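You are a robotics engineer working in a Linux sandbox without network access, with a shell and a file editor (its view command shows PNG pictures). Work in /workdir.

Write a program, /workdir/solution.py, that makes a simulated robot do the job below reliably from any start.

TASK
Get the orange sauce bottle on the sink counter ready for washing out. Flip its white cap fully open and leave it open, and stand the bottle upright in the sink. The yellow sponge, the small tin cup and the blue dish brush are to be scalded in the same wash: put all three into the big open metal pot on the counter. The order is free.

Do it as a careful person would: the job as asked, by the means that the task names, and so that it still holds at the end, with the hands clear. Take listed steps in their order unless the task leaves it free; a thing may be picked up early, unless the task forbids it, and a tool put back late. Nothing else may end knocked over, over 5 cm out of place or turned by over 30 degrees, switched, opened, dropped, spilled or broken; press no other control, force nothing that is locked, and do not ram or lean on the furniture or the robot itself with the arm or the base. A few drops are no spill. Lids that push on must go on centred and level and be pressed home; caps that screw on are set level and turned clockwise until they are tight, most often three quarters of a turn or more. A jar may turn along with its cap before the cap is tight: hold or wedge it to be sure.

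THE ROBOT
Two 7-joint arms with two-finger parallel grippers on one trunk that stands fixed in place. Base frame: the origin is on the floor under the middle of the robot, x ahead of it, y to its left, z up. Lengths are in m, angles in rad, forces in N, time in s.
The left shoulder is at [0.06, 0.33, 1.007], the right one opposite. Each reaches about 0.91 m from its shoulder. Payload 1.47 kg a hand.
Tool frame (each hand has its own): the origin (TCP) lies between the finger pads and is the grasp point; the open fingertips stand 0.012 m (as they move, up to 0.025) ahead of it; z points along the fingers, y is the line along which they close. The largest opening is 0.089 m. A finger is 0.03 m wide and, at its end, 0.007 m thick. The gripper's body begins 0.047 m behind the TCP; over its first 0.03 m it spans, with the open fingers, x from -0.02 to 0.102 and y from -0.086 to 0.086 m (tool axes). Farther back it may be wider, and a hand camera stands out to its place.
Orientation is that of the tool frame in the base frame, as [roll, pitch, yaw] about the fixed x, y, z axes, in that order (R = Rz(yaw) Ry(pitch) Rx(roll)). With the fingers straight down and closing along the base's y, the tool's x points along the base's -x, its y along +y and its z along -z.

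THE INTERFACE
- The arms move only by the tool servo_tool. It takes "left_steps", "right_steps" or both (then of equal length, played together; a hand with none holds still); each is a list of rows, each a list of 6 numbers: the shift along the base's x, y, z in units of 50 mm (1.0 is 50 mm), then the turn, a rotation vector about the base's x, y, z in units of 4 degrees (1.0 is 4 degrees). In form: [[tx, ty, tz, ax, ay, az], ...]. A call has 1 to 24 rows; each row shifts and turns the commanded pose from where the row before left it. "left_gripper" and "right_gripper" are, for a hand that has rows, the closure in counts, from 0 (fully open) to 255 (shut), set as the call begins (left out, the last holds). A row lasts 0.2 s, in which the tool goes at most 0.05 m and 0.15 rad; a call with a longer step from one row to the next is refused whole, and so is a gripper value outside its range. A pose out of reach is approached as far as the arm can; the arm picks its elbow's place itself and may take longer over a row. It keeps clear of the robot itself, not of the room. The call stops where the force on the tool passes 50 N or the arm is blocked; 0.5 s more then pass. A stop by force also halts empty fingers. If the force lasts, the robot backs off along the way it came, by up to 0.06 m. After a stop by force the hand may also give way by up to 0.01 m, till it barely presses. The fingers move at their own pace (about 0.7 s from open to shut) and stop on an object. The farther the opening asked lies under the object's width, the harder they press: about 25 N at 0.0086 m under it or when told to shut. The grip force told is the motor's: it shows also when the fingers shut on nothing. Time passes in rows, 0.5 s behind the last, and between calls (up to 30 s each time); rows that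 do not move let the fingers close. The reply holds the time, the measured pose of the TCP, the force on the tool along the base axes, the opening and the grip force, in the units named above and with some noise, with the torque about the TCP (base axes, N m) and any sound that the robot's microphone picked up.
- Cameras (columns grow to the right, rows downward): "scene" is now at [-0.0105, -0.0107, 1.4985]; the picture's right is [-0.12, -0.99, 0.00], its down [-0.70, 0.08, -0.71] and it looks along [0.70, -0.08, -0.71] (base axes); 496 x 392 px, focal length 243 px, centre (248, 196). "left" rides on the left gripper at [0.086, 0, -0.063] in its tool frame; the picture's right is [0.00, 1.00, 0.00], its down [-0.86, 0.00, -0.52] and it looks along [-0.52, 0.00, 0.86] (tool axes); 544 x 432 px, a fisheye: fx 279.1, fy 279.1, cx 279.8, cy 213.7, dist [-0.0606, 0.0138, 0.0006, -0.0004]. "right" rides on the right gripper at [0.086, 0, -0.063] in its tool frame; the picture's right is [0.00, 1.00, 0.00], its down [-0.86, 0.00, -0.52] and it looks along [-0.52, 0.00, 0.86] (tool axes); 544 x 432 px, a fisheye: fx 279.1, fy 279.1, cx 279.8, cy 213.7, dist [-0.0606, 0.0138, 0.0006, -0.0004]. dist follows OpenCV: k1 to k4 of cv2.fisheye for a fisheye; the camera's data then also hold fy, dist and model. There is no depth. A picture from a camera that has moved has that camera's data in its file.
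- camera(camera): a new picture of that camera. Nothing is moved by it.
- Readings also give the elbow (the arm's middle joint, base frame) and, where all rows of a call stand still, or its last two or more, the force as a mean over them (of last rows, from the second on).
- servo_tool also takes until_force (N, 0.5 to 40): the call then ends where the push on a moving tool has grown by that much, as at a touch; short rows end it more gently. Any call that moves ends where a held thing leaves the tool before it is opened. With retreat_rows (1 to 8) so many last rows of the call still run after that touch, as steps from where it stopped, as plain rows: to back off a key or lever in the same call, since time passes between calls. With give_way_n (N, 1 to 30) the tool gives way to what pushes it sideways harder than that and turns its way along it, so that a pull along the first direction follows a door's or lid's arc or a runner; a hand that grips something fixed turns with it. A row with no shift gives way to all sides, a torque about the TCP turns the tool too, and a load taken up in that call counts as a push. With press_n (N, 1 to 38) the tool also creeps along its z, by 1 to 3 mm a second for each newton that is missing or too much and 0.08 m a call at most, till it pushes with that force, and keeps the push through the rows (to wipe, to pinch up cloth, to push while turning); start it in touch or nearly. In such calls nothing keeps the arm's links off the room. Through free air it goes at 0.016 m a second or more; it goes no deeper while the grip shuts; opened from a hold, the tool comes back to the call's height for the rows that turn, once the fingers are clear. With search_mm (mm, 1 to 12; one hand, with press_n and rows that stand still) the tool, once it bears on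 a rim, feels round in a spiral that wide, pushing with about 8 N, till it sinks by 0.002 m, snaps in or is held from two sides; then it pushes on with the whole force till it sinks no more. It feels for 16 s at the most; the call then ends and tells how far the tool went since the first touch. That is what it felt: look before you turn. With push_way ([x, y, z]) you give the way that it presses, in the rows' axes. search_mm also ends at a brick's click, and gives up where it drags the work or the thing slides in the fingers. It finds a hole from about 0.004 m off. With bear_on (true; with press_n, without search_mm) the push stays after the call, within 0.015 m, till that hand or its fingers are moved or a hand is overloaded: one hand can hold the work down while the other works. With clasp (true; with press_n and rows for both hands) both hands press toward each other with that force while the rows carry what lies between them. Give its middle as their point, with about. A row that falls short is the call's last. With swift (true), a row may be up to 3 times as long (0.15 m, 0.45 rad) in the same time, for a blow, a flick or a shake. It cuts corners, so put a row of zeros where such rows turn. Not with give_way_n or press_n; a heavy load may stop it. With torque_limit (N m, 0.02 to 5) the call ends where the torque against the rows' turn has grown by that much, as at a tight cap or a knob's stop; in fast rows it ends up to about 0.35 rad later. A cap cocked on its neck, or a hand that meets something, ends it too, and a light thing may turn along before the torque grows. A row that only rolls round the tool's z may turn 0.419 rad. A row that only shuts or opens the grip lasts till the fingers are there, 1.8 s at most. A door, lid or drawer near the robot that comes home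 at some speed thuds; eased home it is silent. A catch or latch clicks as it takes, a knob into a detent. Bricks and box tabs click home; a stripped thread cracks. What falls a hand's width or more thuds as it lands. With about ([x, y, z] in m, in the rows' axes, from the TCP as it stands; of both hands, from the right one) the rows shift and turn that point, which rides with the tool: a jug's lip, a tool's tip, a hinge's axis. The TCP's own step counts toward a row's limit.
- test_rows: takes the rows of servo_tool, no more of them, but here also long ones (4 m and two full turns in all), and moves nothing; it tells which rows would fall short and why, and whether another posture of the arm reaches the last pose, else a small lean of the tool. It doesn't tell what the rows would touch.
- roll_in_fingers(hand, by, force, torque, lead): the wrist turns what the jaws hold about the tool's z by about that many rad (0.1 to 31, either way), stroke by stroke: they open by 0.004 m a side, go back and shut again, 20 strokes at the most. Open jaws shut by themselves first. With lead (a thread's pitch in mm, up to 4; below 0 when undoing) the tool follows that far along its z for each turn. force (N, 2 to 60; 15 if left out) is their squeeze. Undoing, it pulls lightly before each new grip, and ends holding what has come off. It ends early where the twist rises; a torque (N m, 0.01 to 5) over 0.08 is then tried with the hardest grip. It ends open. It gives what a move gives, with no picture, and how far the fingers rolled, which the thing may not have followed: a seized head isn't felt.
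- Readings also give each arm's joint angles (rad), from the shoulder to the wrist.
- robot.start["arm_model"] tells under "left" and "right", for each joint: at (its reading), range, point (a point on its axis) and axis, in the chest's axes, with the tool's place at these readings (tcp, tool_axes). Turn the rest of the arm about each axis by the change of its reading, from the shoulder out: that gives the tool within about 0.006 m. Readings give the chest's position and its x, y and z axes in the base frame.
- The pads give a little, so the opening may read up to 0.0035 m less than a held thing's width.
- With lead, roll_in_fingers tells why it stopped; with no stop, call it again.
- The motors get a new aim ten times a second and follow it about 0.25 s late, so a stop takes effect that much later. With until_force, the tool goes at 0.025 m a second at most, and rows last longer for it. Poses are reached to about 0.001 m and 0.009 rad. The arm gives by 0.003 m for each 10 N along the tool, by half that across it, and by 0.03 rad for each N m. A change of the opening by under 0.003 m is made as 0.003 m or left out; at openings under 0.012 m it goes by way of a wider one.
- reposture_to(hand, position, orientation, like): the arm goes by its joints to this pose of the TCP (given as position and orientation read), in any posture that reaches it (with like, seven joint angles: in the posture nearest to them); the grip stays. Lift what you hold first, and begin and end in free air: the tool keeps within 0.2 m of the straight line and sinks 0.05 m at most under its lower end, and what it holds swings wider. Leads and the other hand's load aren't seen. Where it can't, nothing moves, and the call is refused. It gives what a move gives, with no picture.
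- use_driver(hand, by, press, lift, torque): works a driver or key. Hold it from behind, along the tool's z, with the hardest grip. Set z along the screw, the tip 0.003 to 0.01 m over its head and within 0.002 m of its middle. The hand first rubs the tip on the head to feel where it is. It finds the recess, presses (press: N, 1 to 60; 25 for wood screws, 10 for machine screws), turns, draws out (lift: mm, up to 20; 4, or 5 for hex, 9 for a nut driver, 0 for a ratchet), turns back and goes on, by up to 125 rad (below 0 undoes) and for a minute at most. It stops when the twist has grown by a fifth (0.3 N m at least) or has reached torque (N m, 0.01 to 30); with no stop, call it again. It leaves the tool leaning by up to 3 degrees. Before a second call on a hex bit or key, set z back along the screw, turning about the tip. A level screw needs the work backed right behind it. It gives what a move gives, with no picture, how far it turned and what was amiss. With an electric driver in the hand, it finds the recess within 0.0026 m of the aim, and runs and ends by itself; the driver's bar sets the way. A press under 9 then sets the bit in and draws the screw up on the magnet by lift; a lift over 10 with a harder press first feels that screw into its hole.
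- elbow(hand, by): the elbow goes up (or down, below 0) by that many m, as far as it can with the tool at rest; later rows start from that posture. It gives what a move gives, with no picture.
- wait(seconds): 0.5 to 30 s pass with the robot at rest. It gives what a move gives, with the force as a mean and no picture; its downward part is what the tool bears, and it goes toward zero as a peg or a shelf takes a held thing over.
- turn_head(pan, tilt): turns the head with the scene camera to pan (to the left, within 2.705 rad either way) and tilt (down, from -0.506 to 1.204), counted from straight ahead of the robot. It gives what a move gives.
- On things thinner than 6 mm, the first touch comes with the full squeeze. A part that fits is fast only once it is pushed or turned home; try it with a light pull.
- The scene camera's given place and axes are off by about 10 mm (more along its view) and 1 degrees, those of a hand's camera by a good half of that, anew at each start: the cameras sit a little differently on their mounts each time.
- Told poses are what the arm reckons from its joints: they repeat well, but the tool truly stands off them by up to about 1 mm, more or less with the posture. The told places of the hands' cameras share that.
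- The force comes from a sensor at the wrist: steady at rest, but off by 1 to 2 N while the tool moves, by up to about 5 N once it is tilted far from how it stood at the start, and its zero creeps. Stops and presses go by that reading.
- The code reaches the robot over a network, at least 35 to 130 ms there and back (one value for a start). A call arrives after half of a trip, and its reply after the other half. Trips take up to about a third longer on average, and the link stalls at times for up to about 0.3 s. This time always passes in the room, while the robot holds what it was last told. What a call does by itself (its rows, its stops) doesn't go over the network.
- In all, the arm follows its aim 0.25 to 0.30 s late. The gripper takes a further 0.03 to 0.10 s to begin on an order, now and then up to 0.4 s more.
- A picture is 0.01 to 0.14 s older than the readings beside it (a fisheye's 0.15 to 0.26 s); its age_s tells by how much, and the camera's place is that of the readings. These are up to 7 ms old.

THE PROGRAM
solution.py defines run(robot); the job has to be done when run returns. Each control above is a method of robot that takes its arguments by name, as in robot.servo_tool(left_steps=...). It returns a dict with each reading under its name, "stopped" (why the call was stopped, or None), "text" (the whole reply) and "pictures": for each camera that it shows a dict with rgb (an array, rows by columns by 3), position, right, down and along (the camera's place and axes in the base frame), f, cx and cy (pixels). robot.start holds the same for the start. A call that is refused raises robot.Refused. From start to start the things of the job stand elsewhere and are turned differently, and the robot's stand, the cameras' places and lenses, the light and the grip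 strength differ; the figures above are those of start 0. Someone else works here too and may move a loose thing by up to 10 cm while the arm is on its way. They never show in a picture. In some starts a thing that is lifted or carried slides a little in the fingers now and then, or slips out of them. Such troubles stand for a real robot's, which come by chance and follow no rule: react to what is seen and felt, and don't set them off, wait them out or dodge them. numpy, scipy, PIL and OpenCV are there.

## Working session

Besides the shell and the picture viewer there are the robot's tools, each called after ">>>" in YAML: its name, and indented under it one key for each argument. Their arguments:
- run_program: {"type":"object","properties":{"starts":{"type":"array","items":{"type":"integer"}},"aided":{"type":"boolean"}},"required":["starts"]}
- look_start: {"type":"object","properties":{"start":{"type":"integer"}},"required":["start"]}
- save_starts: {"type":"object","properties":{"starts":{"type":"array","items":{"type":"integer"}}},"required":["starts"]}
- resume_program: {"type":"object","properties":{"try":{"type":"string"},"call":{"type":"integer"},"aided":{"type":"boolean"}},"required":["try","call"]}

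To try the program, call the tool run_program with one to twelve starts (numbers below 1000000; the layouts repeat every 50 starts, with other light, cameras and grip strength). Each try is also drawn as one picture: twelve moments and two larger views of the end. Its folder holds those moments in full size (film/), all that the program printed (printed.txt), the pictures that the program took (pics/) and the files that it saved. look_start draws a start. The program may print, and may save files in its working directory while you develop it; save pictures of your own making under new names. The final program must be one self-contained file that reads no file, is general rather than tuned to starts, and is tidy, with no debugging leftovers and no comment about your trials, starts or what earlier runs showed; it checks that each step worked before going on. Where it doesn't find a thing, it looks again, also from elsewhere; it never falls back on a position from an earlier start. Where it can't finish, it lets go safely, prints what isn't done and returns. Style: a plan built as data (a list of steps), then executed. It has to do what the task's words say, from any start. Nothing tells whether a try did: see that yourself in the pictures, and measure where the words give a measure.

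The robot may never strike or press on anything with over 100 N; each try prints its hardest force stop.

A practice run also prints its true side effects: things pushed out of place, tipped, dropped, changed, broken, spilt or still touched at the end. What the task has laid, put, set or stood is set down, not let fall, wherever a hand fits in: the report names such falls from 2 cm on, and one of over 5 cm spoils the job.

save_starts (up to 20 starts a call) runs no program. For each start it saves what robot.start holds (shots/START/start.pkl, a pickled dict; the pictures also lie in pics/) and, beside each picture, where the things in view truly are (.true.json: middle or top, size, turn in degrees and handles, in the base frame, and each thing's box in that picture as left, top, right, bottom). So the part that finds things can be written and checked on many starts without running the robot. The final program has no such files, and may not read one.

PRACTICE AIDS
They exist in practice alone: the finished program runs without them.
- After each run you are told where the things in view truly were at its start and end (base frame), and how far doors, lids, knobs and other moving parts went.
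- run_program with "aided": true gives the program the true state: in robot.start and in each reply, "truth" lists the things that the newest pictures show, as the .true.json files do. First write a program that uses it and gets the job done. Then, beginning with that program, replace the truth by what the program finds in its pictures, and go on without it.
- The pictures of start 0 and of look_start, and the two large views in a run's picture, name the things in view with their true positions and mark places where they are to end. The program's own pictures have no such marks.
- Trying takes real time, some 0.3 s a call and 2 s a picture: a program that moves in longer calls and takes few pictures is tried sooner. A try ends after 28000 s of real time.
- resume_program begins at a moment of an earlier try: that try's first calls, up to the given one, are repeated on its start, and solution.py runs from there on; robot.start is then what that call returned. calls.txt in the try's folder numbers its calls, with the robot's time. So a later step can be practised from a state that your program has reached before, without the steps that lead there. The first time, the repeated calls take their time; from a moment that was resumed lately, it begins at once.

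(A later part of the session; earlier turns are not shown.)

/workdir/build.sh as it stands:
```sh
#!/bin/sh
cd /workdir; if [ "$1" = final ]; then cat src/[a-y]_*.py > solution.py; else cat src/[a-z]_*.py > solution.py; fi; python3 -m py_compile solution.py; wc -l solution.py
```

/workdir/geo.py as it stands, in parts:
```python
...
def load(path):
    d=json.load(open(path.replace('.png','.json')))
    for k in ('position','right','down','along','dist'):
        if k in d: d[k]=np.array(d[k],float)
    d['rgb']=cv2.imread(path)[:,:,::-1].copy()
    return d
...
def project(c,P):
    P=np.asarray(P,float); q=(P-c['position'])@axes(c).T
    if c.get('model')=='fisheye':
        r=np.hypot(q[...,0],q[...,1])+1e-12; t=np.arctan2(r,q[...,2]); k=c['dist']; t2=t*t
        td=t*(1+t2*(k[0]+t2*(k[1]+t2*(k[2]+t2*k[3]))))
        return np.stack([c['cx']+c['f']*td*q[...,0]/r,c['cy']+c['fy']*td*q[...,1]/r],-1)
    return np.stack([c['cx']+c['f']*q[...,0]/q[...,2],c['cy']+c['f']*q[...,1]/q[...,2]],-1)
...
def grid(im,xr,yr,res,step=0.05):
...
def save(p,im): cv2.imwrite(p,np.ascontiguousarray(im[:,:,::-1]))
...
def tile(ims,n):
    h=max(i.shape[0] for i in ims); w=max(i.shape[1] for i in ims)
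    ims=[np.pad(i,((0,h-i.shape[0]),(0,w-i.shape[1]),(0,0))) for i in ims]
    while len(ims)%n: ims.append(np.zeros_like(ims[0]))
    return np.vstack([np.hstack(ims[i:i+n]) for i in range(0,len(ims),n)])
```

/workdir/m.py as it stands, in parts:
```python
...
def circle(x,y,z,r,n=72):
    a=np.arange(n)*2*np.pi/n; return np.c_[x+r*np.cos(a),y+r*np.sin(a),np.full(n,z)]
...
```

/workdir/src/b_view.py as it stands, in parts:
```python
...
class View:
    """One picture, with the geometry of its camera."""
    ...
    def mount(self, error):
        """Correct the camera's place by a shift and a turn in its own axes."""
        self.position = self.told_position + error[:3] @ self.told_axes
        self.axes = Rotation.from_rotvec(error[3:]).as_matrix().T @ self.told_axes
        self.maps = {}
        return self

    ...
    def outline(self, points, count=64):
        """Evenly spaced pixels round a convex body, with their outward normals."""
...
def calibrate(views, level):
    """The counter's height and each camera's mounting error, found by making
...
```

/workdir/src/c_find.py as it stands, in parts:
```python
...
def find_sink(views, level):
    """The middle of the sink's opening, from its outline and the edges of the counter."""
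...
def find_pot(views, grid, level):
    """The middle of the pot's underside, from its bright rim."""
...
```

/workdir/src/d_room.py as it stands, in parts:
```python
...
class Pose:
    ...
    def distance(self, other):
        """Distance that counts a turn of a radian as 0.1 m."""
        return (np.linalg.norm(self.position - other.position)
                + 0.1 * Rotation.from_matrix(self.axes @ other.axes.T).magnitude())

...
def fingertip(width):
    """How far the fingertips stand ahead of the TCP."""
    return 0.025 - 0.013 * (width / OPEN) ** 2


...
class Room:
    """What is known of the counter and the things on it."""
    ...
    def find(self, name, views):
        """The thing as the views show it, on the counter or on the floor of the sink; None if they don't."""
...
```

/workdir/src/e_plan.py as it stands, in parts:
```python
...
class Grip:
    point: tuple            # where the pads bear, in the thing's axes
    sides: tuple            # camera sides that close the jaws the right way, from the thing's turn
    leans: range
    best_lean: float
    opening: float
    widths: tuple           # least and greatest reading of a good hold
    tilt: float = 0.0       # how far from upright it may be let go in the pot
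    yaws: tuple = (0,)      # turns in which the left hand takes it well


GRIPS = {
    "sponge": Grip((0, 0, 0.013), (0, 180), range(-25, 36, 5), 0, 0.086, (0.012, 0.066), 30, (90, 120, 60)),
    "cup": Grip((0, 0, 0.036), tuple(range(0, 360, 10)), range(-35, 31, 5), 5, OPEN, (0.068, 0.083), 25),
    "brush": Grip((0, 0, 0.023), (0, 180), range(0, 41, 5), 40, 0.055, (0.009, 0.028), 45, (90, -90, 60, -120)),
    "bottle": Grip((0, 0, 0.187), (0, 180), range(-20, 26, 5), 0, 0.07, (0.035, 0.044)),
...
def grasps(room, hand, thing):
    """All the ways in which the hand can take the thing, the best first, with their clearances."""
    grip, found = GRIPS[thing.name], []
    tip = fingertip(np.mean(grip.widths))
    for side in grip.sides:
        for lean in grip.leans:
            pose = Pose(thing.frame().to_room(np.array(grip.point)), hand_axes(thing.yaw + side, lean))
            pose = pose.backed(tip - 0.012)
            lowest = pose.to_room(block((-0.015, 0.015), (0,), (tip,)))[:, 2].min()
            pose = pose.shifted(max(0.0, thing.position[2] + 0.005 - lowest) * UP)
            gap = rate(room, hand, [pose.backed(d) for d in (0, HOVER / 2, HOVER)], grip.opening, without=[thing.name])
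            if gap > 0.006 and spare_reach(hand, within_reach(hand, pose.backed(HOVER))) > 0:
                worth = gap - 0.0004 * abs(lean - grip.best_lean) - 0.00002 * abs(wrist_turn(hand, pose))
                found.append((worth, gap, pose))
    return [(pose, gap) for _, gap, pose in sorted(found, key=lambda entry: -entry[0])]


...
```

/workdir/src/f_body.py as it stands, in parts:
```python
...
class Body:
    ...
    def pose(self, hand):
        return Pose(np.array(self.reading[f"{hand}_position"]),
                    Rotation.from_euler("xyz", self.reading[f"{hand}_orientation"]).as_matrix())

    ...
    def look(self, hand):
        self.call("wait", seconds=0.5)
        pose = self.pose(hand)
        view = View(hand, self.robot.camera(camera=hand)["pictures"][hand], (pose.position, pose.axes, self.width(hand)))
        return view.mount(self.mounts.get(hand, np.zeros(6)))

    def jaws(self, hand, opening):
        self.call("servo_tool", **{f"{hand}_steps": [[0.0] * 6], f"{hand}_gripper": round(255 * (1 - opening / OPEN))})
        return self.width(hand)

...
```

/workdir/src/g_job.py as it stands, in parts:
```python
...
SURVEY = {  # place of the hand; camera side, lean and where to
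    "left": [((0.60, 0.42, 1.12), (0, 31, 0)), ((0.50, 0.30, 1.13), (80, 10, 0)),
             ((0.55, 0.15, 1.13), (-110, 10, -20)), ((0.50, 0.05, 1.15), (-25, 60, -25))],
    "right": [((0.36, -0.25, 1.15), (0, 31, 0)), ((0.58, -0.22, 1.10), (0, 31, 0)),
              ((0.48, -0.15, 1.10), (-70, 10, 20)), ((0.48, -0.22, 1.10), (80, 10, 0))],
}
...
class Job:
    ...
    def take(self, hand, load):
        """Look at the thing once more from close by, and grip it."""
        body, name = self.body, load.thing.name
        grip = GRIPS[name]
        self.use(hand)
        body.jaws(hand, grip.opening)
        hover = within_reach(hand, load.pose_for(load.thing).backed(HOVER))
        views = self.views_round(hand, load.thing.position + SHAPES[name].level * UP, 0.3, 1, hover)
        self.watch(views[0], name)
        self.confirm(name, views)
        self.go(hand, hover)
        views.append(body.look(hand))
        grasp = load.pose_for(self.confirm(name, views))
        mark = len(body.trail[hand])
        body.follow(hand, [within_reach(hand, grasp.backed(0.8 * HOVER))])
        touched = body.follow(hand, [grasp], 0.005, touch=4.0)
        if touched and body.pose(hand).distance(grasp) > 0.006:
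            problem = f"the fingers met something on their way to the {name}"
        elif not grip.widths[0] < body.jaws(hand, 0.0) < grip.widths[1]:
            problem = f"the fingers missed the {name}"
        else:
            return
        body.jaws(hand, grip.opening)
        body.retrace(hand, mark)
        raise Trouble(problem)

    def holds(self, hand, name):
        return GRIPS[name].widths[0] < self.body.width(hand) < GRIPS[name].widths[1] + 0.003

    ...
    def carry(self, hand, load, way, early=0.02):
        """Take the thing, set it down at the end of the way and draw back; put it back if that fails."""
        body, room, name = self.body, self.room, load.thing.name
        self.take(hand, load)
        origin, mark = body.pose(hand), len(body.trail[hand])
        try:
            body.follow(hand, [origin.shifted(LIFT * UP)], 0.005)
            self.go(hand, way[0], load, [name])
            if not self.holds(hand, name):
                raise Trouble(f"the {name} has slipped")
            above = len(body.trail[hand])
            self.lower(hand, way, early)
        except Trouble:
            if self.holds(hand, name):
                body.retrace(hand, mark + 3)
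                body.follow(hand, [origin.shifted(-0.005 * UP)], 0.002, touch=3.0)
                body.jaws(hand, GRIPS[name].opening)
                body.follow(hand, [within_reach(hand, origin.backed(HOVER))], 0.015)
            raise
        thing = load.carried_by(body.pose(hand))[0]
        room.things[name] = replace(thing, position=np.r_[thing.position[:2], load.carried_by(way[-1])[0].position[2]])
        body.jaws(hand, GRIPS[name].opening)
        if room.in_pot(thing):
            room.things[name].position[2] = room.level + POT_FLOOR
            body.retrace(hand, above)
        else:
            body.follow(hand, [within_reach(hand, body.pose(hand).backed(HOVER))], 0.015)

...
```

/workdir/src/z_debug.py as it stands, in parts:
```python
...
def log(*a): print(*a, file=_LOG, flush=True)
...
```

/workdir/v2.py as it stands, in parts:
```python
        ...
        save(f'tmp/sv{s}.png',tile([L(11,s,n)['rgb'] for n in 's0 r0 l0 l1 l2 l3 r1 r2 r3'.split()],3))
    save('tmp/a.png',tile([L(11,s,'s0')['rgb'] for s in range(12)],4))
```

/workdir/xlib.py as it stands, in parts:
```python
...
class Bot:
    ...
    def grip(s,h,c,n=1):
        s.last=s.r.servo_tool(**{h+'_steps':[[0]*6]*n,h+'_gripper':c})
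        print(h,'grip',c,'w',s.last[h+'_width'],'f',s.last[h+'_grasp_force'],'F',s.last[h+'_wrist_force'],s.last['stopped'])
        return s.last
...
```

>>> run_program:
  starts: [0]

```text
start 0: the program ran to its end; ended at 144 s after 72 calls; force stops 0; side effects: sponge on the floor; picture: runs/012_start0/film.png
truly, at the start (base frame, m): 
truly, at the end (base frame, m): 
survey [ 0.716 -0.274  0.831] [('bottle', [-0.186, 0.503, 0.0], -88), ('brush', [-0.229, 0.315, 0.0], 85), ('sponge', [-0.187, -0.218, 0.0], 60), ('cup', [-0.025, 0.54, 0.0], 0)]
put the sponge into the pot: the sponge has slipped
survey [ 0.716 -0.274  0.831] [('bottle', [-0.186, 0.503, 0.0], -91), ('brush', [-0.229, 0.315, 0.0], 85), ('cup', [-0.025, 0.54, 0.0], 0)]
put the sponge into the pot: the sponge isn't seen
Not done: put the sponge into the pot
real 304 views 18
```

```bash
cd /workdir && cut -c1-330 runs/012_start0/log.txt | sed -n 1,200p | grep -v "^  view" | head -70
```

```text
  3.3 repos left n=0 g=None u=None -> [0.3598 0.4    1.1505] side -0 turn -20 lean [ -0. -31.] reach 0.298 F [-0.5, -0.5, 0.6] w 0.0888 gf 0.1 q [-0.04 -1.   -0.16  2.45 -0.06  1.15 -0.16]
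  6.9 repos right n=0 g=None u=None -> [ 0.3498 -0.3197  1.1496] side -0 turn -3 lean [  0. -31.] reach 0.309 F [0.2, 0.4, 0.0] w 0.0888 gf 0.0 q [ 0.03 -1.06  0.01  2.48 -0.01  1.18  0.04]
  9.3 servo left n=9 g=None u=None -> [0.601  0.4204 1.1203] side 0 turn -12 lean [ -0. -31.] reach 0.182 F [-0.9, -0.1, 0.8] w 0.0888 gf 0.1 q [ 0.08 -0.16 -0.26  1.98  0.08  0.78 -0.22]
  14.1 servo left n=15 g=None u=None -> [0.4992 0.2999 1.1293] side 80 turn 85 lean [  0. -10.] reach 0.161 F [-0.1, -0.2, 0.2] w 0.0888 gf 0.1 q [-0.01 -0.26  0.07  1.89  0.    1.34  1.46]
  20.8 servo left n=24 g=None u=None -> [0.5434 0.1697 1.13  ] side -83 turn -65 lean [-3. -9.] reach 0.111 F [-0.3, 0.0, 0.3] w 0.0888 gf 0.1 q [ 0.27 -0.02  0.06  1.65 -0.01  1.35 -1.13]
  22.3 servo left n=4 g=None u=None -> [0.5493 0.1506 1.1301] side -110 turn -90 lean [-3. -9.] reach 0.103 F [-0.6, -0.1, 0.0] w 0.0888 gf 0.0 q [ 0.28  0.02  0.07  1.6  -0.    1.35 -1.57]
  28.1 servo left n=20 g=None u=None -> [0.4995 0.0508 1.1503] side -25 turn 11 lean [-25. -54.] reach 0.303 F [-1.4, -0.1, 1.0] w 0.0888 gf 0.1 q [ 0.13 -0.46  0.45  2.46  0.2   0.06  0.02]
  32.7 servo left n=13 g=None u=None -> [0.3601 0.3998 1.1502] side -0 turn -19 lean [  0. -31.] reach 0.300 F [-0.7, -0.4, 0.5] w 0.0888 gf 0.0 q [-0.09 -1.   -0.14  2.46 -0.02  1.14 -0.2 ]
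  33.9 servo right n=3 g=None u=None -> [ 0.3599 -0.2503  1.1507] side -0 turn -22 lean [ -0. -31.] reach 0.297 F [0.5, -0.2, 0.0] w 0.0888 gf 0.0 q [ 0.06 -0.99  0.18  2.44  0.05  1.15  0.19]
  37.3 servo right n=8 g=None u=None -> [ 0.5807 -0.2199  1.1002] side -0 turn -15 lean [ -0. -31.] reach 0.205 F [0.0, 0.5, 0.6] w 0.0888 gf 0.1 q [-0.08 -0.21  0.3   2.08 -0.09  0.74  0.28]
  41.9 servo right n=14 g=None u=None -> [ 0.48   -0.15    1.1002] side -70 turn -94 lean [ 3. -9.] reach 0.171 F [0.3, 0.1, 0.3] w 0.0888 gf 0.0 q [-0.13 -0.24  0.47  1.93  0.12  1.25  1.53]
  48.2 servo right n=22 g=None u=None -> [ 0.4796 -0.22    1.0996] side 80 turn 64 lean [  0. -10.] reach 0.187 F [0.4, 0.2, 0.1] w 0.0888 gf 0.0 q [ 0.16 -0.29  0.1   2.   -0.02  1.25 -1.13]
  53.0 servo right n=15 g=None u=None -> [ 0.3506 -0.3194  1.1513] side -0 turn -4 lean [ -0. -31.] reach 0.307 F [0.2, 0.3, 0.1] w 0.0888 gf 0.0 q [-0.19 -1.06  0.12  2.48  0.16  1.19 -0.12]
SURVEY sink [ 0.716  -0.274   0.8309] pot [0.0083 0.3576 0.    ] {'left': array([ 0.5,  4.5, -3.6, -2.3,  5.2, -6.7]), 'right': array([ 0.7,  7. ,  5.3, 10. ,  6.8,  2. ])} 103
    bottle [0.5302 0.2291 0.8309] yaw -88.3 lid 0 rel [-0.186  0.503  0.   ]
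    brush [0.4867 0.0413 0.8309] yaw 84.7 lid 0 rel [-0.229  0.315  0.   ]
    sponge [ 0.5293 -0.4917  0.8309] yaw 60.0 lid 0 rel [-0.187 -0.218  0.   ]
    cup [0.6914 0.266  0.8309] yaw 0.0 lid 0 rel [-0.025  0.54   0.   ]
CARRY right sponge [ 0.5293 -0.4917  0.8309] yaw 60.0 lid 0 
    grasp [ 0.5302 -0.4901  0.8607] side 60 turn 75 lean [-9.  5.] reach 0.196 
    end [ 0.507  -0.1512  0.8607] side 90 turn 64 lean [-10.   0.] reach 0.203 tilt 0
  68.6 servo right n=1 g=8 u=None -> [ 0.3508 -0.3192  1.1514] side -0 turn -4 lean [ -0. -31.] reach 0.307 F [0.2, 0.4, 0.2] w 0.086 gf 0.1 q [-0.19 -1.06  0.12  2.47  0.16  1.19 -0.12]
  72.3 servo right n=15 g=None u=None -> [ 0.5382 -0.4665  1.061 ] side 71 turn 87 lean [ 0. -0.] reach 0.122 F [0.2, 0.3, 0.4] w 0.086 gf 0.1 q [-0.02  0.06 -0.28  1.7   0.03  1.38 -1.54]
WATCH [('bottle', 0.0, False, 0.0), ('brush', 0.0, False, 0.0), ('cup', 0.0, False, 0.0)] pot left False
CONFIRM sponge [ 0.532  -0.4911  0.8309] yaw 61.3 lid 0 shift [2.7 0.6 0. ] 1.3 cert [np.float64(0.55)]
  75.3 servo right n=5 g=None u=None -> [ 0.5364 -0.4801  0.9302] side 60 turn 74 lean [-9.  5.] reach 0.172 F [0.1, 0.3, -0.1] w 0.086 gf 0.0 q [ 0.02  0.18 -0.27  1.94 -0.14  1.09 -1.23]
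CONFIRM sponge [ 0.532  -0.4915  0.8309] yaw 61.4 lid 0 shift [ 0.  -0.4  0. ] 0.1 cert [np.float64(0.54), np.float64(0.55)]
  77.4 servo right n=1 g=None u=None -> [ 0.5381 -0.4812  0.9157] side 61 turn 75 lean [-9.  5.] reach 0.175 F [0.5, 0.3, 0.3] w 0.086 gf 0.0 q [ 0.01  0.2  -0.26  1.96 -0.14  1.05 -1.24]
  80.4 servo right n=12 g=None u=4.0 -> [ 0.5331 -0.4898  0.8608] side 61 turn 76 lean [-9.  5.] reach 0.196 F [0.0, 0.4, 0.0] w 0.086 gf 0.1 q [-0.01  0.26 -0.26  2.05 -0.13  0.88 -1.26]
  83.0 servo right n=1 g=255 u=None -> [ 0.5337 -0.4892  0.8653] side 62 turn 76 lean [-9.  4.] reach 0.195 F [-1.2, 1.5, 8.0] w 0.0224 gf 22.1 q [-0.01  0.26 -0.26  2.04 -0.13  0.89 -1.26]
  84.9 servo right n=4 g=None u=None -> [ 0.5348 -0.4905  0.88  ] side 62 turn 76 lean [-9.  4.] reach 0.191 F [1.2, -0.3, 5.8] w 0.0071 gf 19.5 q [-0.01  0.23 -0.26  2.02 -0.14  0.93 -1.26]
  89.2 servo right n=18 g=None u=None -> [ 0.5102 -0.1491  0.8821] side 90 turn 64 lean [-11.  -0.] reach 0.195 F [1.9, -1.2, 14.0] w 0.0056 gf 16.1 q [ 0.37  0.2   0.08  2.04 -0.22  0.99 -0.99]
TROUBLE the sponge has slipped
  90.0 servo left n=1 g=0 u=None -> [0.3602 0.3999 1.1499] side -0 turn -20 lean [  0. -31.] reach 0.301 F [-0.9, -0.3, 0.6] w 0.0888 gf 0.2 q [-0.09 -0.99 -0.13  2.46 -0.02  1.14 -0.2 ]
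  92.7 servo right n=1 g=0 u=None -> [ 0.5121 -0.148   0.8869] side 90 turn 64 lean [-11.  -1.] reach 0.193 F [0.2, 0.1, 0.0] w 0.0888 gf 0.1 q [ 0.37  0.2   0.08  2.03 -0.23  0.99 -0.98]
  96.9 servo right n=18 g=None u=None -> [ 0.3435 -0.3221  1.1346] side 0 turn -1 lean [  1. -32.] reach 0.329 F [-0.2, 0.0, 0.2] w 0.0888 gf 0.0 q [ 0.05 -1.12 -0.02  2.56 -0.02  1.15  0.04]
  97.8 repos right n=0 g=None u=None -> [ 0.3502 -0.3202  1.1507] side -0 turn -3 lean [ -0. -31.] reach 0.309 F [0.2, 0.2, 0.0] w 0.0888 gf 0.1 q [ 0.04 -1.06  0.    2.48 -0.03  1.18  0.05]
  100.2 servo left n=9 g=None u=None -> [0.6005 0.4205 1.1204] side 0 turn -12 lean [ -0. -31.] reach 0.181 F [-1.1, -0.3, 1.1] w 0.0888 gf 0.0 q [ 0.01 -0.16 -0.19  1.98  0.09  0.79 -0.24]
  105.0 servo left n=15 g=None u=None -> [0.4987 0.3005 1.1305] side 80 turn 84 lean [ -0. -10.] reach 0.161 F [-0.4, 0.4, 0.5] w 0.0888 gf 0.0 q [-0.07 -0.26  0.12  1.89  0.02  1.34  1.44]
  111.7 servo left n=24 g=None u=None -> [0.5426 0.1726 1.1309] side -83 turn -65 lean [ -3. -10.] reach 0.113 F [-0.4, -0.1, 0.6] w 0.0888 gf 0.2 q [ 0.21 -0.03  0.1   1.65 -0.    1.34 -1.13]
  113.1 servo left n=4 g=None u=None -> [0.5495 0.1503 1.1301] side -110 turn -90 lean [-3. -9.] reach 0.102 F [-0.3, -0.2, 0.6] w 0.0888 gf 0.1 q [ 0.23  0.02  0.12  1.59 -0.    1.36 -1.56]
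  118.9 servo left n=20 g=None u=None -> [0.4998 0.0511 1.1503] side -25 turn 11 lean [-25. -55.] reach 0.302 F [-1.5, -0.1, 1.2] w 0.0888 gf 0.0 q [ 0.09 -0.46  0.49  2.45  0.25  0.07 -0.02]
  123.4 servo left n=13 g=None u=None -> [0.3606 0.4001 1.1504] side 0 turn -20 lean [ -0. -31.] reach 0.299 F [-0.9, -0.5, 0.8] w 0.0888 gf 0.1 q [-0.12 -0.99 -0.13  2.45  0.01  1.14 -0.22]
  124.6 servo right n=3 g=None u=None -> [ 0.3599 -0.2491  1.1493] side -0 turn -23 lean [ -0. -31.] reach 0.298 F [-0.2, -0.1, -0.1] w 0.0888 gf 0.1 q [ 0.07 -0.99  0.18  2.45  0.04  1.14  0.2 ]
  128.2 servo right n=8 g=None u=None -> [ 0.5806 -0.2201  1.0997] side -0 turn -15 lean [ -0. -31.] reach 0.204 F [-0.3, 0.0, 0.2] w 0.0888 gf 0.1 q [-0.06 -0.21  0.28  2.08 -0.09  0.74  0.28]
  132.8 servo right n=14 g=None u=None -> [ 0.4811 -0.15    1.1003] side -70 turn -93 lean [  4. -10.] reach 0.172 F [0.3, 0.1, 0.3] w 0.0888 gf 0.1 q [-0.12 -0.24  0.46  1.94  0.12  1.25  1.53]
  139.0 servo right n=22 g=None u=None -> [ 0.4787 -0.2208  1.1001] side 80 turn 64 lean [  0. -10.] reach 0.187 F [0.3, 0.4, -0.1] w 0.0888 gf 0.1 q [ 0.17 -0.29  0.09  2.   -0.01  1.26 -1.13]
  143.8 servo right n=15 g=None u=None -> [ 0.3497 -0.32    1.1499] side -0 turn -3 lean [ -0. -31.] reach 0.309 F [0.0, 0.0, -0.3] w 0.0888 gf 0.0 q [-0.17 -1.07  0.11  2.48  0.15  1.19 -0.11]
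SURVEY sink [ 0.716  -0.274   0.8309] pot [0.0081 0.3577 0.    ] {'left': array([ 0.5,  4.5, -3.6, -2.3,  5.2, -6.7]), 'right': array([ 0.7,  7. ,  5.3, 10. ,  6.8,  2. ])} 86
    bottle [0.5302 0.2292 0.8309] yaw -90.8 lid 0 rel [-0.186  0.503  0.   ]
    brush [0.4868 0.0414 0.8309] yaw 84.7 lid 0 rel [-0.229  0.315  0.   ]
    cup [0.6913 0.2662 0.8309] yaw 0.0 lid 0 rel [-0.025  0.54   0.   ]
TROUBLE the sponge isn't seen
```

View /workdir/runs/012_start0/film.png

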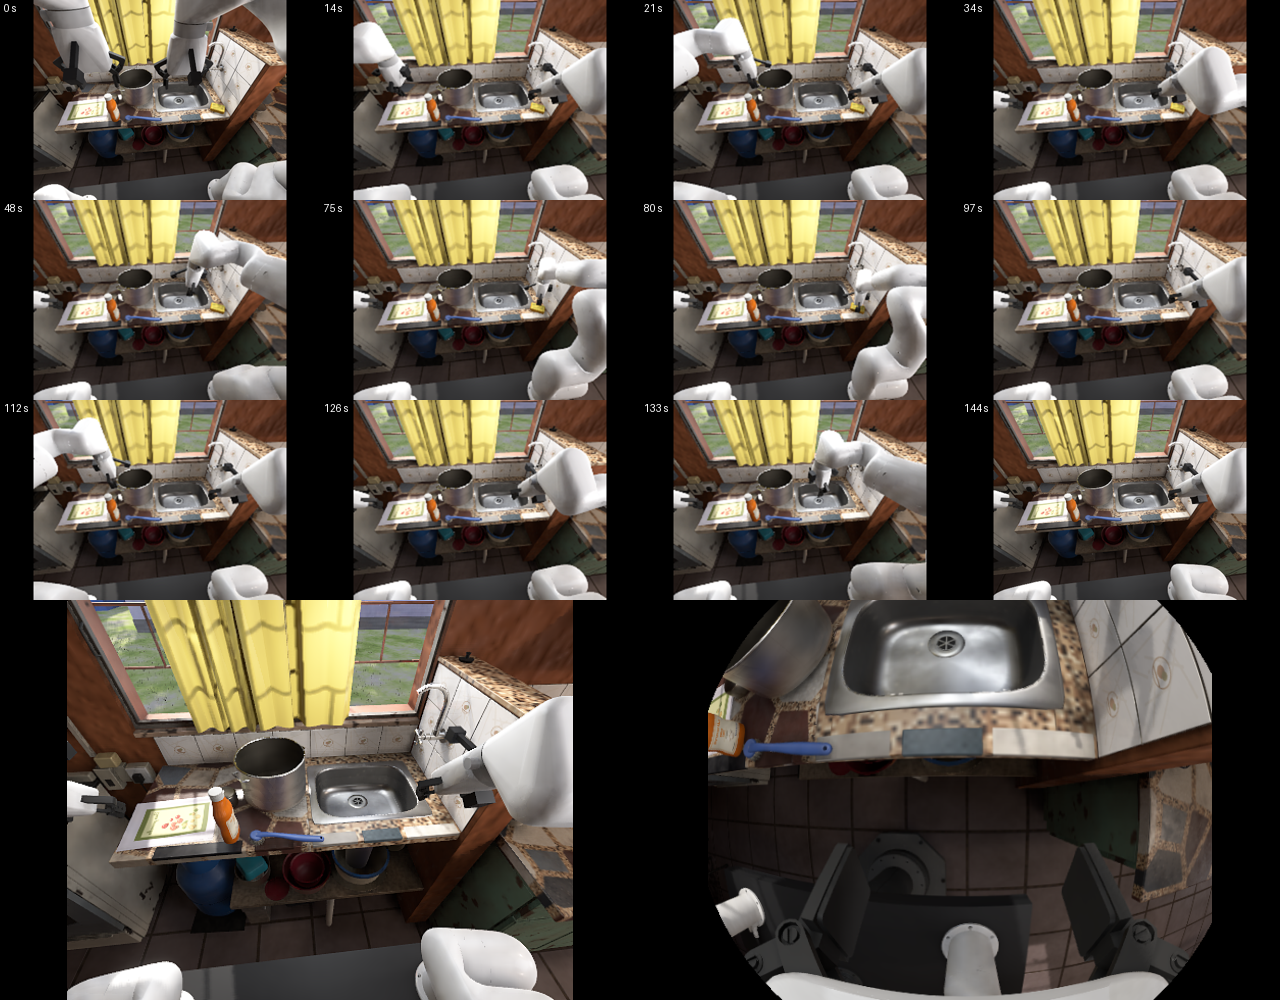

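```bash
cd /workdir && cat > dv.py <<'E'
import glob,pickle,time,sys
for f in sorted(glob.glob('/workdir/src/[a-y]_*.py')): exec(compile(open(f).read(),f,'exec'))
from geo import save,tile
np.set_printoptions(suppress=True,linewidth=200,precision=4)
CAL=pickle.load(open('tmp/cal12.pkl','rb'))
CAMS={'l':'left','r':'right','s':'scene'}
def V(s,n):
    c=pickle.load(open(f'runs/011_start{s}/{n}.pkl','rb'))
    return View(CAMS[n[0]],c,(*c['tool'],0.089) if 'tool' in c else None).mount(CAL[s][1][CAMS[n[0]]])
def RV(run,n,mount=None):
    d=glob.glob(f'runs/{run}')[0]; v=View.__new__(View); v.__dict__.update(pickle.load(open(f'{d}/v{n:02d}.pkl','rb'))); v.maps={}
    if mount is not None: v.mount(mount[v.camera])
    return v
ALL='l0 l1 l2 l3 r0 r1 r2 r3'.split()
def bright(v): return (255*(v.rgb/255.)**0.7).astype(np.uint8)
def show(v,parts,size=120,k=3,centre=None):
    uv=np.vstack([v.outline(p)[0] for p in parts]); c=np.round(uv.mean(0) if centre is None else v.project(centre)).astype(int)-size//2
    im=cv2.warpAffine(bright(v),np.array([[k,0,-c[0]*k],[0,k,-c[1]*k]],float),(size*k,size*k),flags=cv2.INTER_CUBIC)
    for p in uv: cv2.circle(im,tuple(np.round((p-c)*k).astype(int).tolist()),1,(0,255,0),-1)
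    return im
E
cat > sheet.py <<'E'
from dv import *
run=sys.argv[1]; ns=[]
for a in sys.argv[2:]:
    ns+=list(range(int(a.split('-')[0]),int(a.split('-')[-1])+1))
ims=[]
for n in ns:
    try: im=bright(RV(run,n))
    except FileNotFoundError: continue
    if len(ns)>6: im=cv2.resize(im,None,fx=0.66,fy=0.66,interpolation=cv2.INTER_AREA)
    cv2.putText(im,str(n),(4,20),0,0.7,(0,255,0),2); ims.append(im)
save('tmp/a.png',tile(ims,4 if len(ns)>6 else 3))
E
cat > p.py <<'E'
from dv import *
import cProfile,pstats
views=[RV('012_start0',n) for n in range(1,9)]
t=time.time(); level,m=calibrate(views,0.83); print(level,m,time.time()-t)
t=time.time(); sink=find_sink(views,level); print(sink,time.time()-t)
room=Room(sink); t=time.time(); room.pot=find_pot(views,room.grid(level),level); print(room.pot,time.time()-t)
pr=cProfile.Profile(); pr.enable()
for n in ("bottle", "brush", "sponge", "cup"):
    t=time.time(); room.things[n]=room.find(n,views); print(room.things[n],time.time()-t)
pr.disable(); pstats.Stats(pr).sort_stats('cumtime').print_stats(18)
E
python3 p.py | cut -c1-170
```

```text
0.8309463025415174 {'left': array([ 0.0005,  0.0045, -0.0036, -0.0023,  0.0052, -0.0067]), 'right': array([0.0007, 0.007 , 0.0053, 0.01  , 0.0068, 0.002 ])} 6.58265900611
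[ 0.716  -0.274   0.8309] 0.646141529083252
[0.7243 0.0836 0.8309] 0.4867212772369385
Thing(name='bottle', position=array([0.5302, 0.2291, 0.8309]), yaw=np.float64(-88.29415431791756), lid_angle=0.0) 3.6003918647766113
Thing(name='brush', position=array([0.4867, 0.0413, 0.8309]), yaw=np.float64(84.67935070366855), lid_angle=0.0) 1.1899387836456299
Thing(name='sponge', position=array([ 0.5293, -0.4917,  0.8309]), yaw=np.float64(59.99446709813341), lid_angle=0.0) 0.5253875255584717
Thing(name='cup', position=array([0.6914, 0.266 , 0.8309]), yaw=0.0, lid_angle=0.0) 1.2383902072906494
         5159744 function calls (5113710 primitive calls) in 6.555 seconds

   Ordered by: cumulative time
   List reduced from 279 to 18 due to restriction <18>

   ncalls  tottime  percall  cumtime  percall filename:lineno(function)
        4    0.001    0.000    6.554    1.639 /workdir/src/d_room.py:214(find)
       29    0.000    0.000    5.055    0.174 /workdir/src/c_find.py:96(fitted)
       29    0.001    0.000    5.054    0.174 /workdir/src/a_geometry.py:54(climb)
     2724    0.005    0.000    4.967    0.002 /workdir/src/a_geometry.py:59(<lambda>)
     2724    0.005    0.000    4.962    0.002 /workdir/src/c_find.py:101(<lambda>)
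     2753    0.028    0.000    4.949    0.002 /workdir/src/c_find.py:83(support)
    29434    0.542    0.000    3.730    0.000 /workdir/src/b_view.py:78(outline)
    16121    0.034    0.000    2.567    0.000 /workdir/src/b_view.py:94(edge_support)
    13313    0.128    0.000    2.117    0.000 /workdir/src/b_view.py:98(colour_support)
    30025    1.072    0.000    1.873    0.000 /workdir/src/b_view.py:28(project)
        7    0.029    0.004    1.383    0.198 /workdir/src/c_find.py:149(first_guesses)
      128    0.001    0.000    0.959    0.007 /workdir/src/b_view.py:74(from_above)
   144995    0.612    0.000    0.612    0.000 {method 'reduce' of 'numpy.ufunc' objects}
```

```bash
cd /workdir && cat > ed.py <<'E'
def sub(f,a,b):
    f='/workdir/src/'+f; s=open(f).read(); assert s.count(a)==1,(f,a,s.count(a)); open(f,'w').write(s.replace(a,b))
E
python3 - <<'E'
from ed import sub
sub('e_plan.py','''    tilt: float = 0.0 ''','''    squeeze: float = 0.0    # the opening to ask for
    tilt: float = 0.0 ''')
sub('e_plan.py','0.086, (0.012, 0.066), 30,','0.086, (0.040, 0.066), 0.046, 30,')
sub('e_plan.py','(0.068, 0.083), 25','(0.068, 0.083), 0.0, 25')
sub('e_plan.py','(0.009, 0.028), 45','(0.009, 0.028), 0.0, 45')
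sub('e_plan.py','tip = fingertip(np.mean(grip.widths))','tip = fingertip(grip.widths[0])')
sub('g_job.py','''        if touched and body.pose(hand).distance(grasp) > 0.006:
            problem = f"the fingers met something on their way to the {name}"
        elif not grip.widths[0] < body.jaws(hand, 0.0) < grip.widths[1]:
            problem = f"the fingers missed the {name}"
        else:
            return
''','''        problem = f"the fingers met something on their way to the {name}"
        if not touched or body.pose(hand).distance(grasp) < 0.006:
            body.jaws(hand, grip.squeeze)
            body.look(hand)
            if self.holds(hand, name):
                return
            problem = f"the fingers missed the {name}"
''')
sub('g_job.py','''            above = len(body.trail[hand])
''','''            above = len(body.trail[hand])
            body.look(hand)
''')
E
./build.sh
```

```text
1383 solution.py
```

>>> run_program:
  starts: [0,1,4]

```text
start 0: the program ran to its end; ended at 265 s after 141 calls; force stops 0; side effects: none; picture: runs/013_start0/film.png
truly, at the start (base frame, m): 
truly, at the end (base frame, m): burger sauce bottle flip lid middle [0.53, 0.23, 1.03], turned to -0.0 degrees (shut 0.0, open 150.0); burger sauce bottle middle [0.53, 0.23, 0.928], turned 0.0 degrees; kitchen sink top [0.718, -0.275, 0.703], turned 0.0 degrees; stock pot middle [0.727, 0.085, 0.92], turned -50.0 degrees; tin cup middle [0.697, 0.267, 0.857], turned 2.0 degrees; dish brush middle [0.487, 0.045, 0.85], turned 85.0 degrees; printed tea towel middle [0.614, 0.45, 0.831], its own corners [[0.514, 0.292, 0.831], [0.522, 0.293, 0.833], [0.497, 0.59, 0.833], [0.497, 0.589, 0.831]], 52% lying open; tap spout middle [0.75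, -0.488, 1.177], turned to 0.0 degrees (shut -45.0, open 45.0); food tub middle [0.62, 0.235, 0.5], turned 35.0 degrees; kitchen tap middle [0.75, -0.462, 1.04], turned to -0.0 degrees (shut 0.0, open 180.0); gas cooker plug middle [0.912, 0.69, 0.81], turned -90.0 degrees
truly, parts that move: burger sauce bottle flip lid turns from 0 (shut) to 150 (open) degrees: -0 at the start, -0 to -0 on the way, -0 at the end; tap spout turns from -45 (shut) to 45 (open) degrees: 0 at the start, 0 to 0 on the way, 0 at the end; kitchen tap turns from 0 (shut) to 180 (open) degrees: -0 at the start, -0 to -0 on the way, -0 at the end
survey [ 0.716 -0.274  0.831] [('bottle', [-0.186, 0.503, 0.0], -91), ('brush', [-0.229, 0.316, 0.0], 85), ('sponge', [-0.187, -0.217, 0.0], 60), ('cup', [-0.025, 0.54, 0.0], 0)]
put the cup into the pot: no clear way for the left arm
survey [ 0.716 -0.274  0.831] [('sponge', [-0.017, 0.413, 0.004], 121), ('bottle', [-0.186, 0.503, 0.0], -91), ('brush', [-0.229, 0.316, 0.0], 85), ('cup', [-0.022, 0.54, 0.0], 0)]
put the cup into the pot: no clear way for the left arm
Not done: put the cup into the pot
real 627 views 31

start 1: the program ran to its end; ended at 287 s after 147 calls; force stops 0; side effects: none; picture: runs/013_start1/film.png
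truly, at the start (base frame, m): 
truly, at the end (base frame, m): burger sauce bottle flip lid middle [0.548, 0.285, 1.03], turned to -0.0 degrees (shut 0.0, open 150.0); burger sauce bottle middle [0.548, 0.285, 0.928], turned -97.0 degrees; kitchen sink top [0.768, -0.175, 0.703], turned 0.0 degrees; stock pot middle [0.777, 0.185, 0.92], turned -50.0 degrees; tin cup middle [0.699, 0.4, 0.86], turned -4.0 degrees; dish brush middle [0.56, 0.1, 0.85], turned 90.0 degrees; printed tea towel middle [0.664, 0.55, 0.831], its own corners [[0.564, 0.392, 0.831], [0.572, 0.393, 0.833], [0.547, 0.69, 0.833], [0.547, 0.689, 0.831]], 52% lying open; food tub middle [0.67, 0.335, 0.5], turned 35.0 degrees
truly, parts that move: burger sauce bottle flip lid turns from 0 (shut) to 150 (open) degrees: -0 at the start, -0 to -0 on the way, -0 at the end; kitchen tap turns from 0 (shut) to 180 (open) degrees: -0 at the start, -0 to -0 on the way, -0 at the end; tap spout turns from -45 (shut) to 45 (open) degrees: 0 at the start, 0 to 0 on the way, 0 at the end
survey [ 0.768 -0.174  0.828] [('bottle', [-0.22, 0.46, 0.0], 170), ('brush', [-0.208, 0.271, 0.0], 90), ('sponge', [-0.185, -0.221, 0.0], 63), ('cup', [-0.028, 0.543, 0.0], 0)]
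put the cup into the pot: no way into the pot for the cup
survey [ 0.768 -0.174  0.828] [('sponge', [-0.024, 0.408, 0.004], 134), ('bottle', [-0.22, 0.46, 0.0], 170), ('brush', [-0.207, 0.271, 0.0], 90), ('cup', [-0.038, 0.574, 0.0], 0)]
put the cup into the pot: no way into the pot for the cup
Not done: put the cup into the pot
real 735 views 33

start 4: the program ran to its end; ended at 234 s after 123 calls; force stops 0; side effects: none; picture: runs/013_start4/film.png
truly, at the start (base frame, m): 
truly, at the end (base frame, m): 
truly, parts that move: burger sauce bottle flip lid turns from 0 (shut) to 150 (open) degrees: -0 at the start, -0 to -0 on the way, -0 at the end; tap spout turns from -45 (shut) to 45 (open) degrees: 0 at the start, 0 to 0 on the way, 0 at the end; kitchen tap turns from 0 (shut) to 180 (open) degrees: -0 at the start, -0 to -0 on the way, -0 at the end
survey [ 0.618 -0.226  0.829] [('bottle', [-0.189, 0.506, 0.0], -90), ('brush', [-0.225, 0.286, 0.0], -87), ('sponge', [-0.188, -0.217, 0.0], 60), ('cup', [-0.194, 0.518, 0.0], 0)]
put the cup into the pot: neither hand can move the cup
survey [ 0.618 -0.226  0.829] [('sponge', [-0.019, 0.415, 0.004], 115), ('bottle', [-0.189, 0.506, 0.0], -93), ('brush', [-0.225, 0.286, 0.0], -87), ('cup', [-0.03, 0.544, 0.0], 0)]
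put the cup into the pot: no clear way for the left arm
Not done: put the cup into the pot
real 548 views 28
```

```bash
cd /workdir && cat > lg.sh <<'E'
#!/bin/sh
# usage: lg.sh run from to
sed -e 's/np.float64//g' -e 's/ g=None//' -e 's/ u=None//' -e 's/  */ /g' -e 's/ reach / r /' -e 's/ servo / /' -e 's/ q \[[^]]*\]//' -e 's/stopped in row \([0-9]*\) ([a-z]* hand): the force on the tool changed.*/TOUCH \1/' /workdir/runs/$1/log.txt | awk '/SURVEY/{s=1} s' | sed -n "${2:-1},${3:-400}p" | cut -c1-230
E
chmod +x lg.sh; ./lg.sh 013_start0 6 75; python3 sheet.py 013_start0 9-23
```

```text
CARRY right sponge [ 0.5293 -0.4915 0.8311] yaw 59.5 lid 0 
 grasp [ 0.5302 -0.4899 0.8608] side 60 turn 74 lean [-9. 5.] r 0.196 
 end [ 0.507 -0.1512 0.8608] side 90 turn 64 lean [-10. 0.] r 0.203 tilt 0
 68.7 right n=1 g=8 -> [ 0.3508 -0.3213 1.1498] side 0 turn -2 lean [ 0. -31.] r 0.310 F [0.1, 0.0, 0.1] w 0.086 gf 0.0
 72.3 right n=15 -> [ 0.5378 -0.4675 1.0612] side 71 turn 87 lean [ 0. -0.] r 0.122 F [0.3, 0.3, 0.1] w 0.086 gf 0.0
 view 9 right
WATCH [('bottle', 0.0, False, 0.0), ('brush', 0.0, False, 0.0), ('cup', 0.0, False, 0.0)] pot left False
CONFIRM sponge [ 0.532 -0.4911 0.8311] yaw 61.6 lid 0 shift [2.7 0.4 0. ] 2.1 cert [(0.55)]
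 75.3 right n=5 -> [ 0.5368 -0.4797 0.9303] side 60 turn 73 lean [-9. 5.] r 0.172 F [-0.1, 0.4, 0.6] w 0.086 gf 0.0
 view 10 right
CONFIRM sponge [ 0.5323 -0.4912 0.8311] yaw 61.6 lid 0 shift [ 0.3 -0.2 0. ] 0.0 cert [(0.55), (0.55)]
 77.4 right n=1 -> [ 0.5373 -0.4809 0.9165] side 62 turn 75 lean [-9. 5.] r 0.178 F [0.3, 0.1, 0.4] w 0.086 gf 0.1
 80.4 right n=12 u=4.0 -> [ 0.5341 -0.4892 0.8607] side 62 turn 76 lean [-9. 5.] r 0.194 F [0.1, 0.1, -0.2] w 0.086 gf 0.0
 81.7 right n=1 g=123 -> [ 0.5344 -0.4888 0.8627] side 62 turn 76 lean [-9. 5.] r 0.194 F [-0.7, 0.5, 3.3] w 0.0484 gf 6.7
 view 11 right
 84.3 right n=4 -> [ 0.5345 -0.4889 0.8762] side 62 turn 76 lean [-9. 5.] r 0.190 F [0.1, 0.2, -0.2] w 0.048 gf 5.6
 88.3 right n=17 -> [ 0.5069 -0.1511 0.8762] side 90 turn 65 lean [-10. 0.] r 0.199 F [0.7, 0.0, 0.0] w 0.048 gf 5.8
 view 12 right
 90.6 right n=2 u=4.0 -> [ 0.5076 -0.151 0.8727] side 90 turn 65 lean [-10. 0.] r 0.200 F [0.3, 0.3, 0.3] w 0.048 gf 5.4
 92.7 right n=12 u=3.0 -> [ 0.5073 -0.1506 0.8641] side 90 turn 64 lean [-10. 0.] r 0.202 F [-0.4, 0.3, 1.8] w 0.0484 gf 6.0 TOUCH 7
 93.9 right n=1 g=8 -> [ 0.5072 -0.1508 0.8638] side 90 turn 64 lean [-10. 0.] r 0.202 F [-0.1, 0.0, 0.2] w 0.0864 gf 0.0
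 95.5 right n=5 -> [ 0.5071 -0.1386 0.933 ] side 90 turn 63 lean [-10. -0.] r 0.176 F [0.3, 0.3, 0.0] w 0.0864 gf 0.0
SET sponge [ 0.5073 -0.1524 0.8311] yaw 89.8 lid 0
CARRY left sponge [ 0.5073 -0.1524 0.8311] yaw 89.8 lid 0 
 grasp [ 0.5073 -0.1524 0.8585] side -90 turn -43 lean [ 0. -0.] r 0.050 
 end [0.7003 0.1326 0.8688] side -59 turn -39 lean [12. 3.] r 0.008 tilt 12
 101.2 right n=18 -> [ 0.3505 -0.3206 1.1504] side -0 turn -3 lean [ 0. -31.] r 0.309 F [0.5, -0.2, 0.4] w 0.0864 gf 0.1
 102.0 repos right n=0 -> [ 0.3502 -0.3201 1.1504] side -0 turn -3 lean [ -0. -31.] r 0.309 F [0.5, -0.2, 0.1] w 0.0864 gf 0.0
 102.8 left n=1 g=8 -> [0.3595 0.4005 1.1506] side -0 turn -20 lean [ -0. -31.] r 0.300 F [-0.9, -0.1, 0.7] w 0.086 gf 0.0
 107.2 left n=18 -> [ 0.4947 -0.0986 1.0549] side -77 turn -37 lean [-21. -5.] r 0.110 F [-0.3, -0.1, 0.4] w 0.086 gf 0.1
 view 13 left
WATCH [('bottle', 0.0, False, 0.0), ('brush', 0.93, True, (0.65)), ('cup', 0.0, False, 0.0)] pot left False
CONFIRM sponge [ 0.5104 -0.1536 0.8311] yaw 89.4 lid 0 shift [ 3.1 -1.1 0. ] -0.4 cert [(0.46)]
 110.4 left n=5 -> [ 0.5068 -0.1527 0.9276] side -90 turn -43 lean [-0. -0.] r 0.036 F [-0.4, -0.2, 0.2] w 0.086 gf 0.1
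 view 14 left
CONFIRM sponge [ 0.5101 -0.1578 0.8311] yaw 88.5 lid 0 shift [-0.3 -4.2 0. ] -0.9 cert [(0.43), (0.52)]
 112.6 left n=1 -> [ 0.5106 -0.1579 0.914 ] side -92 turn -44 lean [0. 0.] r 0.030 F [-0.2, 0.0, -0.2] w 0.086 gf 0.0
 115.7 left n=12 u=4.0 -> [ 0.5101 -0.1577 0.8594] side -91 turn -44 lean [-0. -0.] r 0.045 F [-0.2, 0.1, 0.4] w 0.086 gf 0.1
 116.9 left n=1 g=123 -> [ 0.5106 -0.1583 0.862 ] side -91 turn -44 lean [-0. -0.] r 0.045 F [-0.5, 0.4, 3.2] w 0.0484 gf 6.4
 view 15 left
 119.5 left n=4 -> [ 0.5104 -0.1578 0.8755] side -91 turn -44 lean [-0. -0.] r 0.042 F [-0.3, 0.1, 0.0] w 0.048 gf 5.6
 125.0 left n=24 -> [0.669 0.0653 1.0715] side -67 turn -39 lean [ 8. -14.] r 0.016 F [-0.4, -0.2, 0.5] w 0.048 gf 4.6
 126.6 left n=5 -> [0.7128 0.1273 1.0722] side -59 turn -37 lean [ 12. -16.] r 0.007 F [-0.5, -0.2, 0.4] w 0.048 gf 4.8
 view 16 left
 133.2 left n=24 u=4.0 -> [0.7189 0.1259 0.9709] side -59 turn -37 lean [14. -9.] r 0.008 F [-0.4, 0.1, 0.4] w 0.048 gf 5.1
 138.5 left n=22 u=4.0 -> [0.7005 0.1317 0.8824] side -59 turn -38 lean [12. 3.] r 0.005 F [0.0, 0.0, 0.8] w 0.048 gf 5.0
 140.8 left n=13 u=3.0 -> [0.6999 0.1331 0.8691] side -59 turn -39 lean [12. 3.] r 0.008 F [-0.4, 0.5, 1.5] w 0.0484 gf 5.6 TOUCH 9
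 142.1 left n=1 g=8 -> [0.6997 0.1324 0.8683] side -59 turn -39 lean [12. 3.] r 0.008 F [0.0, 0.3, 0.3] w 0.0864 gf 0.0
 146.2 left n=17 -> [0.713 0.1273 1.0727] side -59 turn -37 lean [ 12. -16.] r 0.007 F [-0.5, -0.2, 0.4] w 0.0864 gf 0.1
SET sponge [0.6987 0.1389 0.8351] yaw 121.4 lid 0
 view 17 left
CARRY left cup [0.6907 0.2662 0.8311] yaw 0.0 lid 0 
 grasp [0.6902 0.2692 0.8716] side 100 turn 95 lean [-34. -6.] r 0.092 
 end [0.7124 0.0326 0.8885] side 119 turn 136 lean [-27. 6.] r 0.003 tilt 23
 151.6 left n=1 g=0 -> [0.713 0.1275 1.0725] side -59 turn -37 lean [ 12. -16.] r 0.007 F [-0.6, -0.1, 0.3] w 0.0888 gf 0.0
 157.2 left n=24 -> [0.6841 0.2666 1.0749] side 89 turn 96 lean [ 2. -2.] r 0.014 F [-0.3, 0.1, -0.1] w 0.0888 gf 0.0
 158.8 left n=4 -> [0.68 0.2908 1.0762] side 114 turn 118 lean [ 0. -0.] r 0.012 F [-0.3, -0.2, 0.0] w 0.0888 gf 0.0
 view 18 left
WATCH [('bottle', 1.0, True, (0.78)), ('brush', 1.0, True, (0.38))] pot left False
CONFIRM cup [0.6918 0.2671 0.8311] yaw 0.0 lid 0 shift [1.1 1. 0. ] 0.0 cert [(0.68)]
 162.5 left n=8 -> [0.6831 0.3087 0.9288] side 100 turn 91 lean [-35. -5.] r 0.082 F [-0.6, -0.2, 0.3] w 0.0888 gf 0.0
 view 19 left
CONFIRM cup [0.692 0.2676 0.8311] yaw 0.0 lid 0 shift [0.2 0.4 0. ] 0.0 cert [(0.67), (0.52)]
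 164.7 left n=1 -> [0.6853 0.3026 0.9169] side 100 turn 92 lean [-35. -6.] r 0.087 F [-1.0, 0.1, 0.0] w 0.0888 gf 0.1
 167.7 left n=12 u=4.0 -> [0.6924 0.2699 0.8719] side 100 turn 95 lean [-35. -6.] r 0.090 F [-0.5, -0.1, 0.3] w 0.0888 gf 0.0
 169.3 left n=1 g=255 -> [0.692 0.2697 0.8718] side 100 turn 95 lean [-35. -6.] r 0.090 F [-0.1, -0.2, 0.4] w 0.0788 gf 25.1
 view 20 left
 171.9 left n=4 -> [0.6917 0.2706 0.8867] side 100 turn 95 lean [-35. -6.] r 0.089 F [-0.7, 0.0, -0.5] w 0.0788 gf 24.8
TROUBLE no clear way for the left arm
 172.9 left n=1 -> [0.692 0.269 0.8831] side 100 turn 95 lean [-35. -6.] r 0.089 F [-0.5, -0.1, -0.4] w 0.0788 gf 24.4
```

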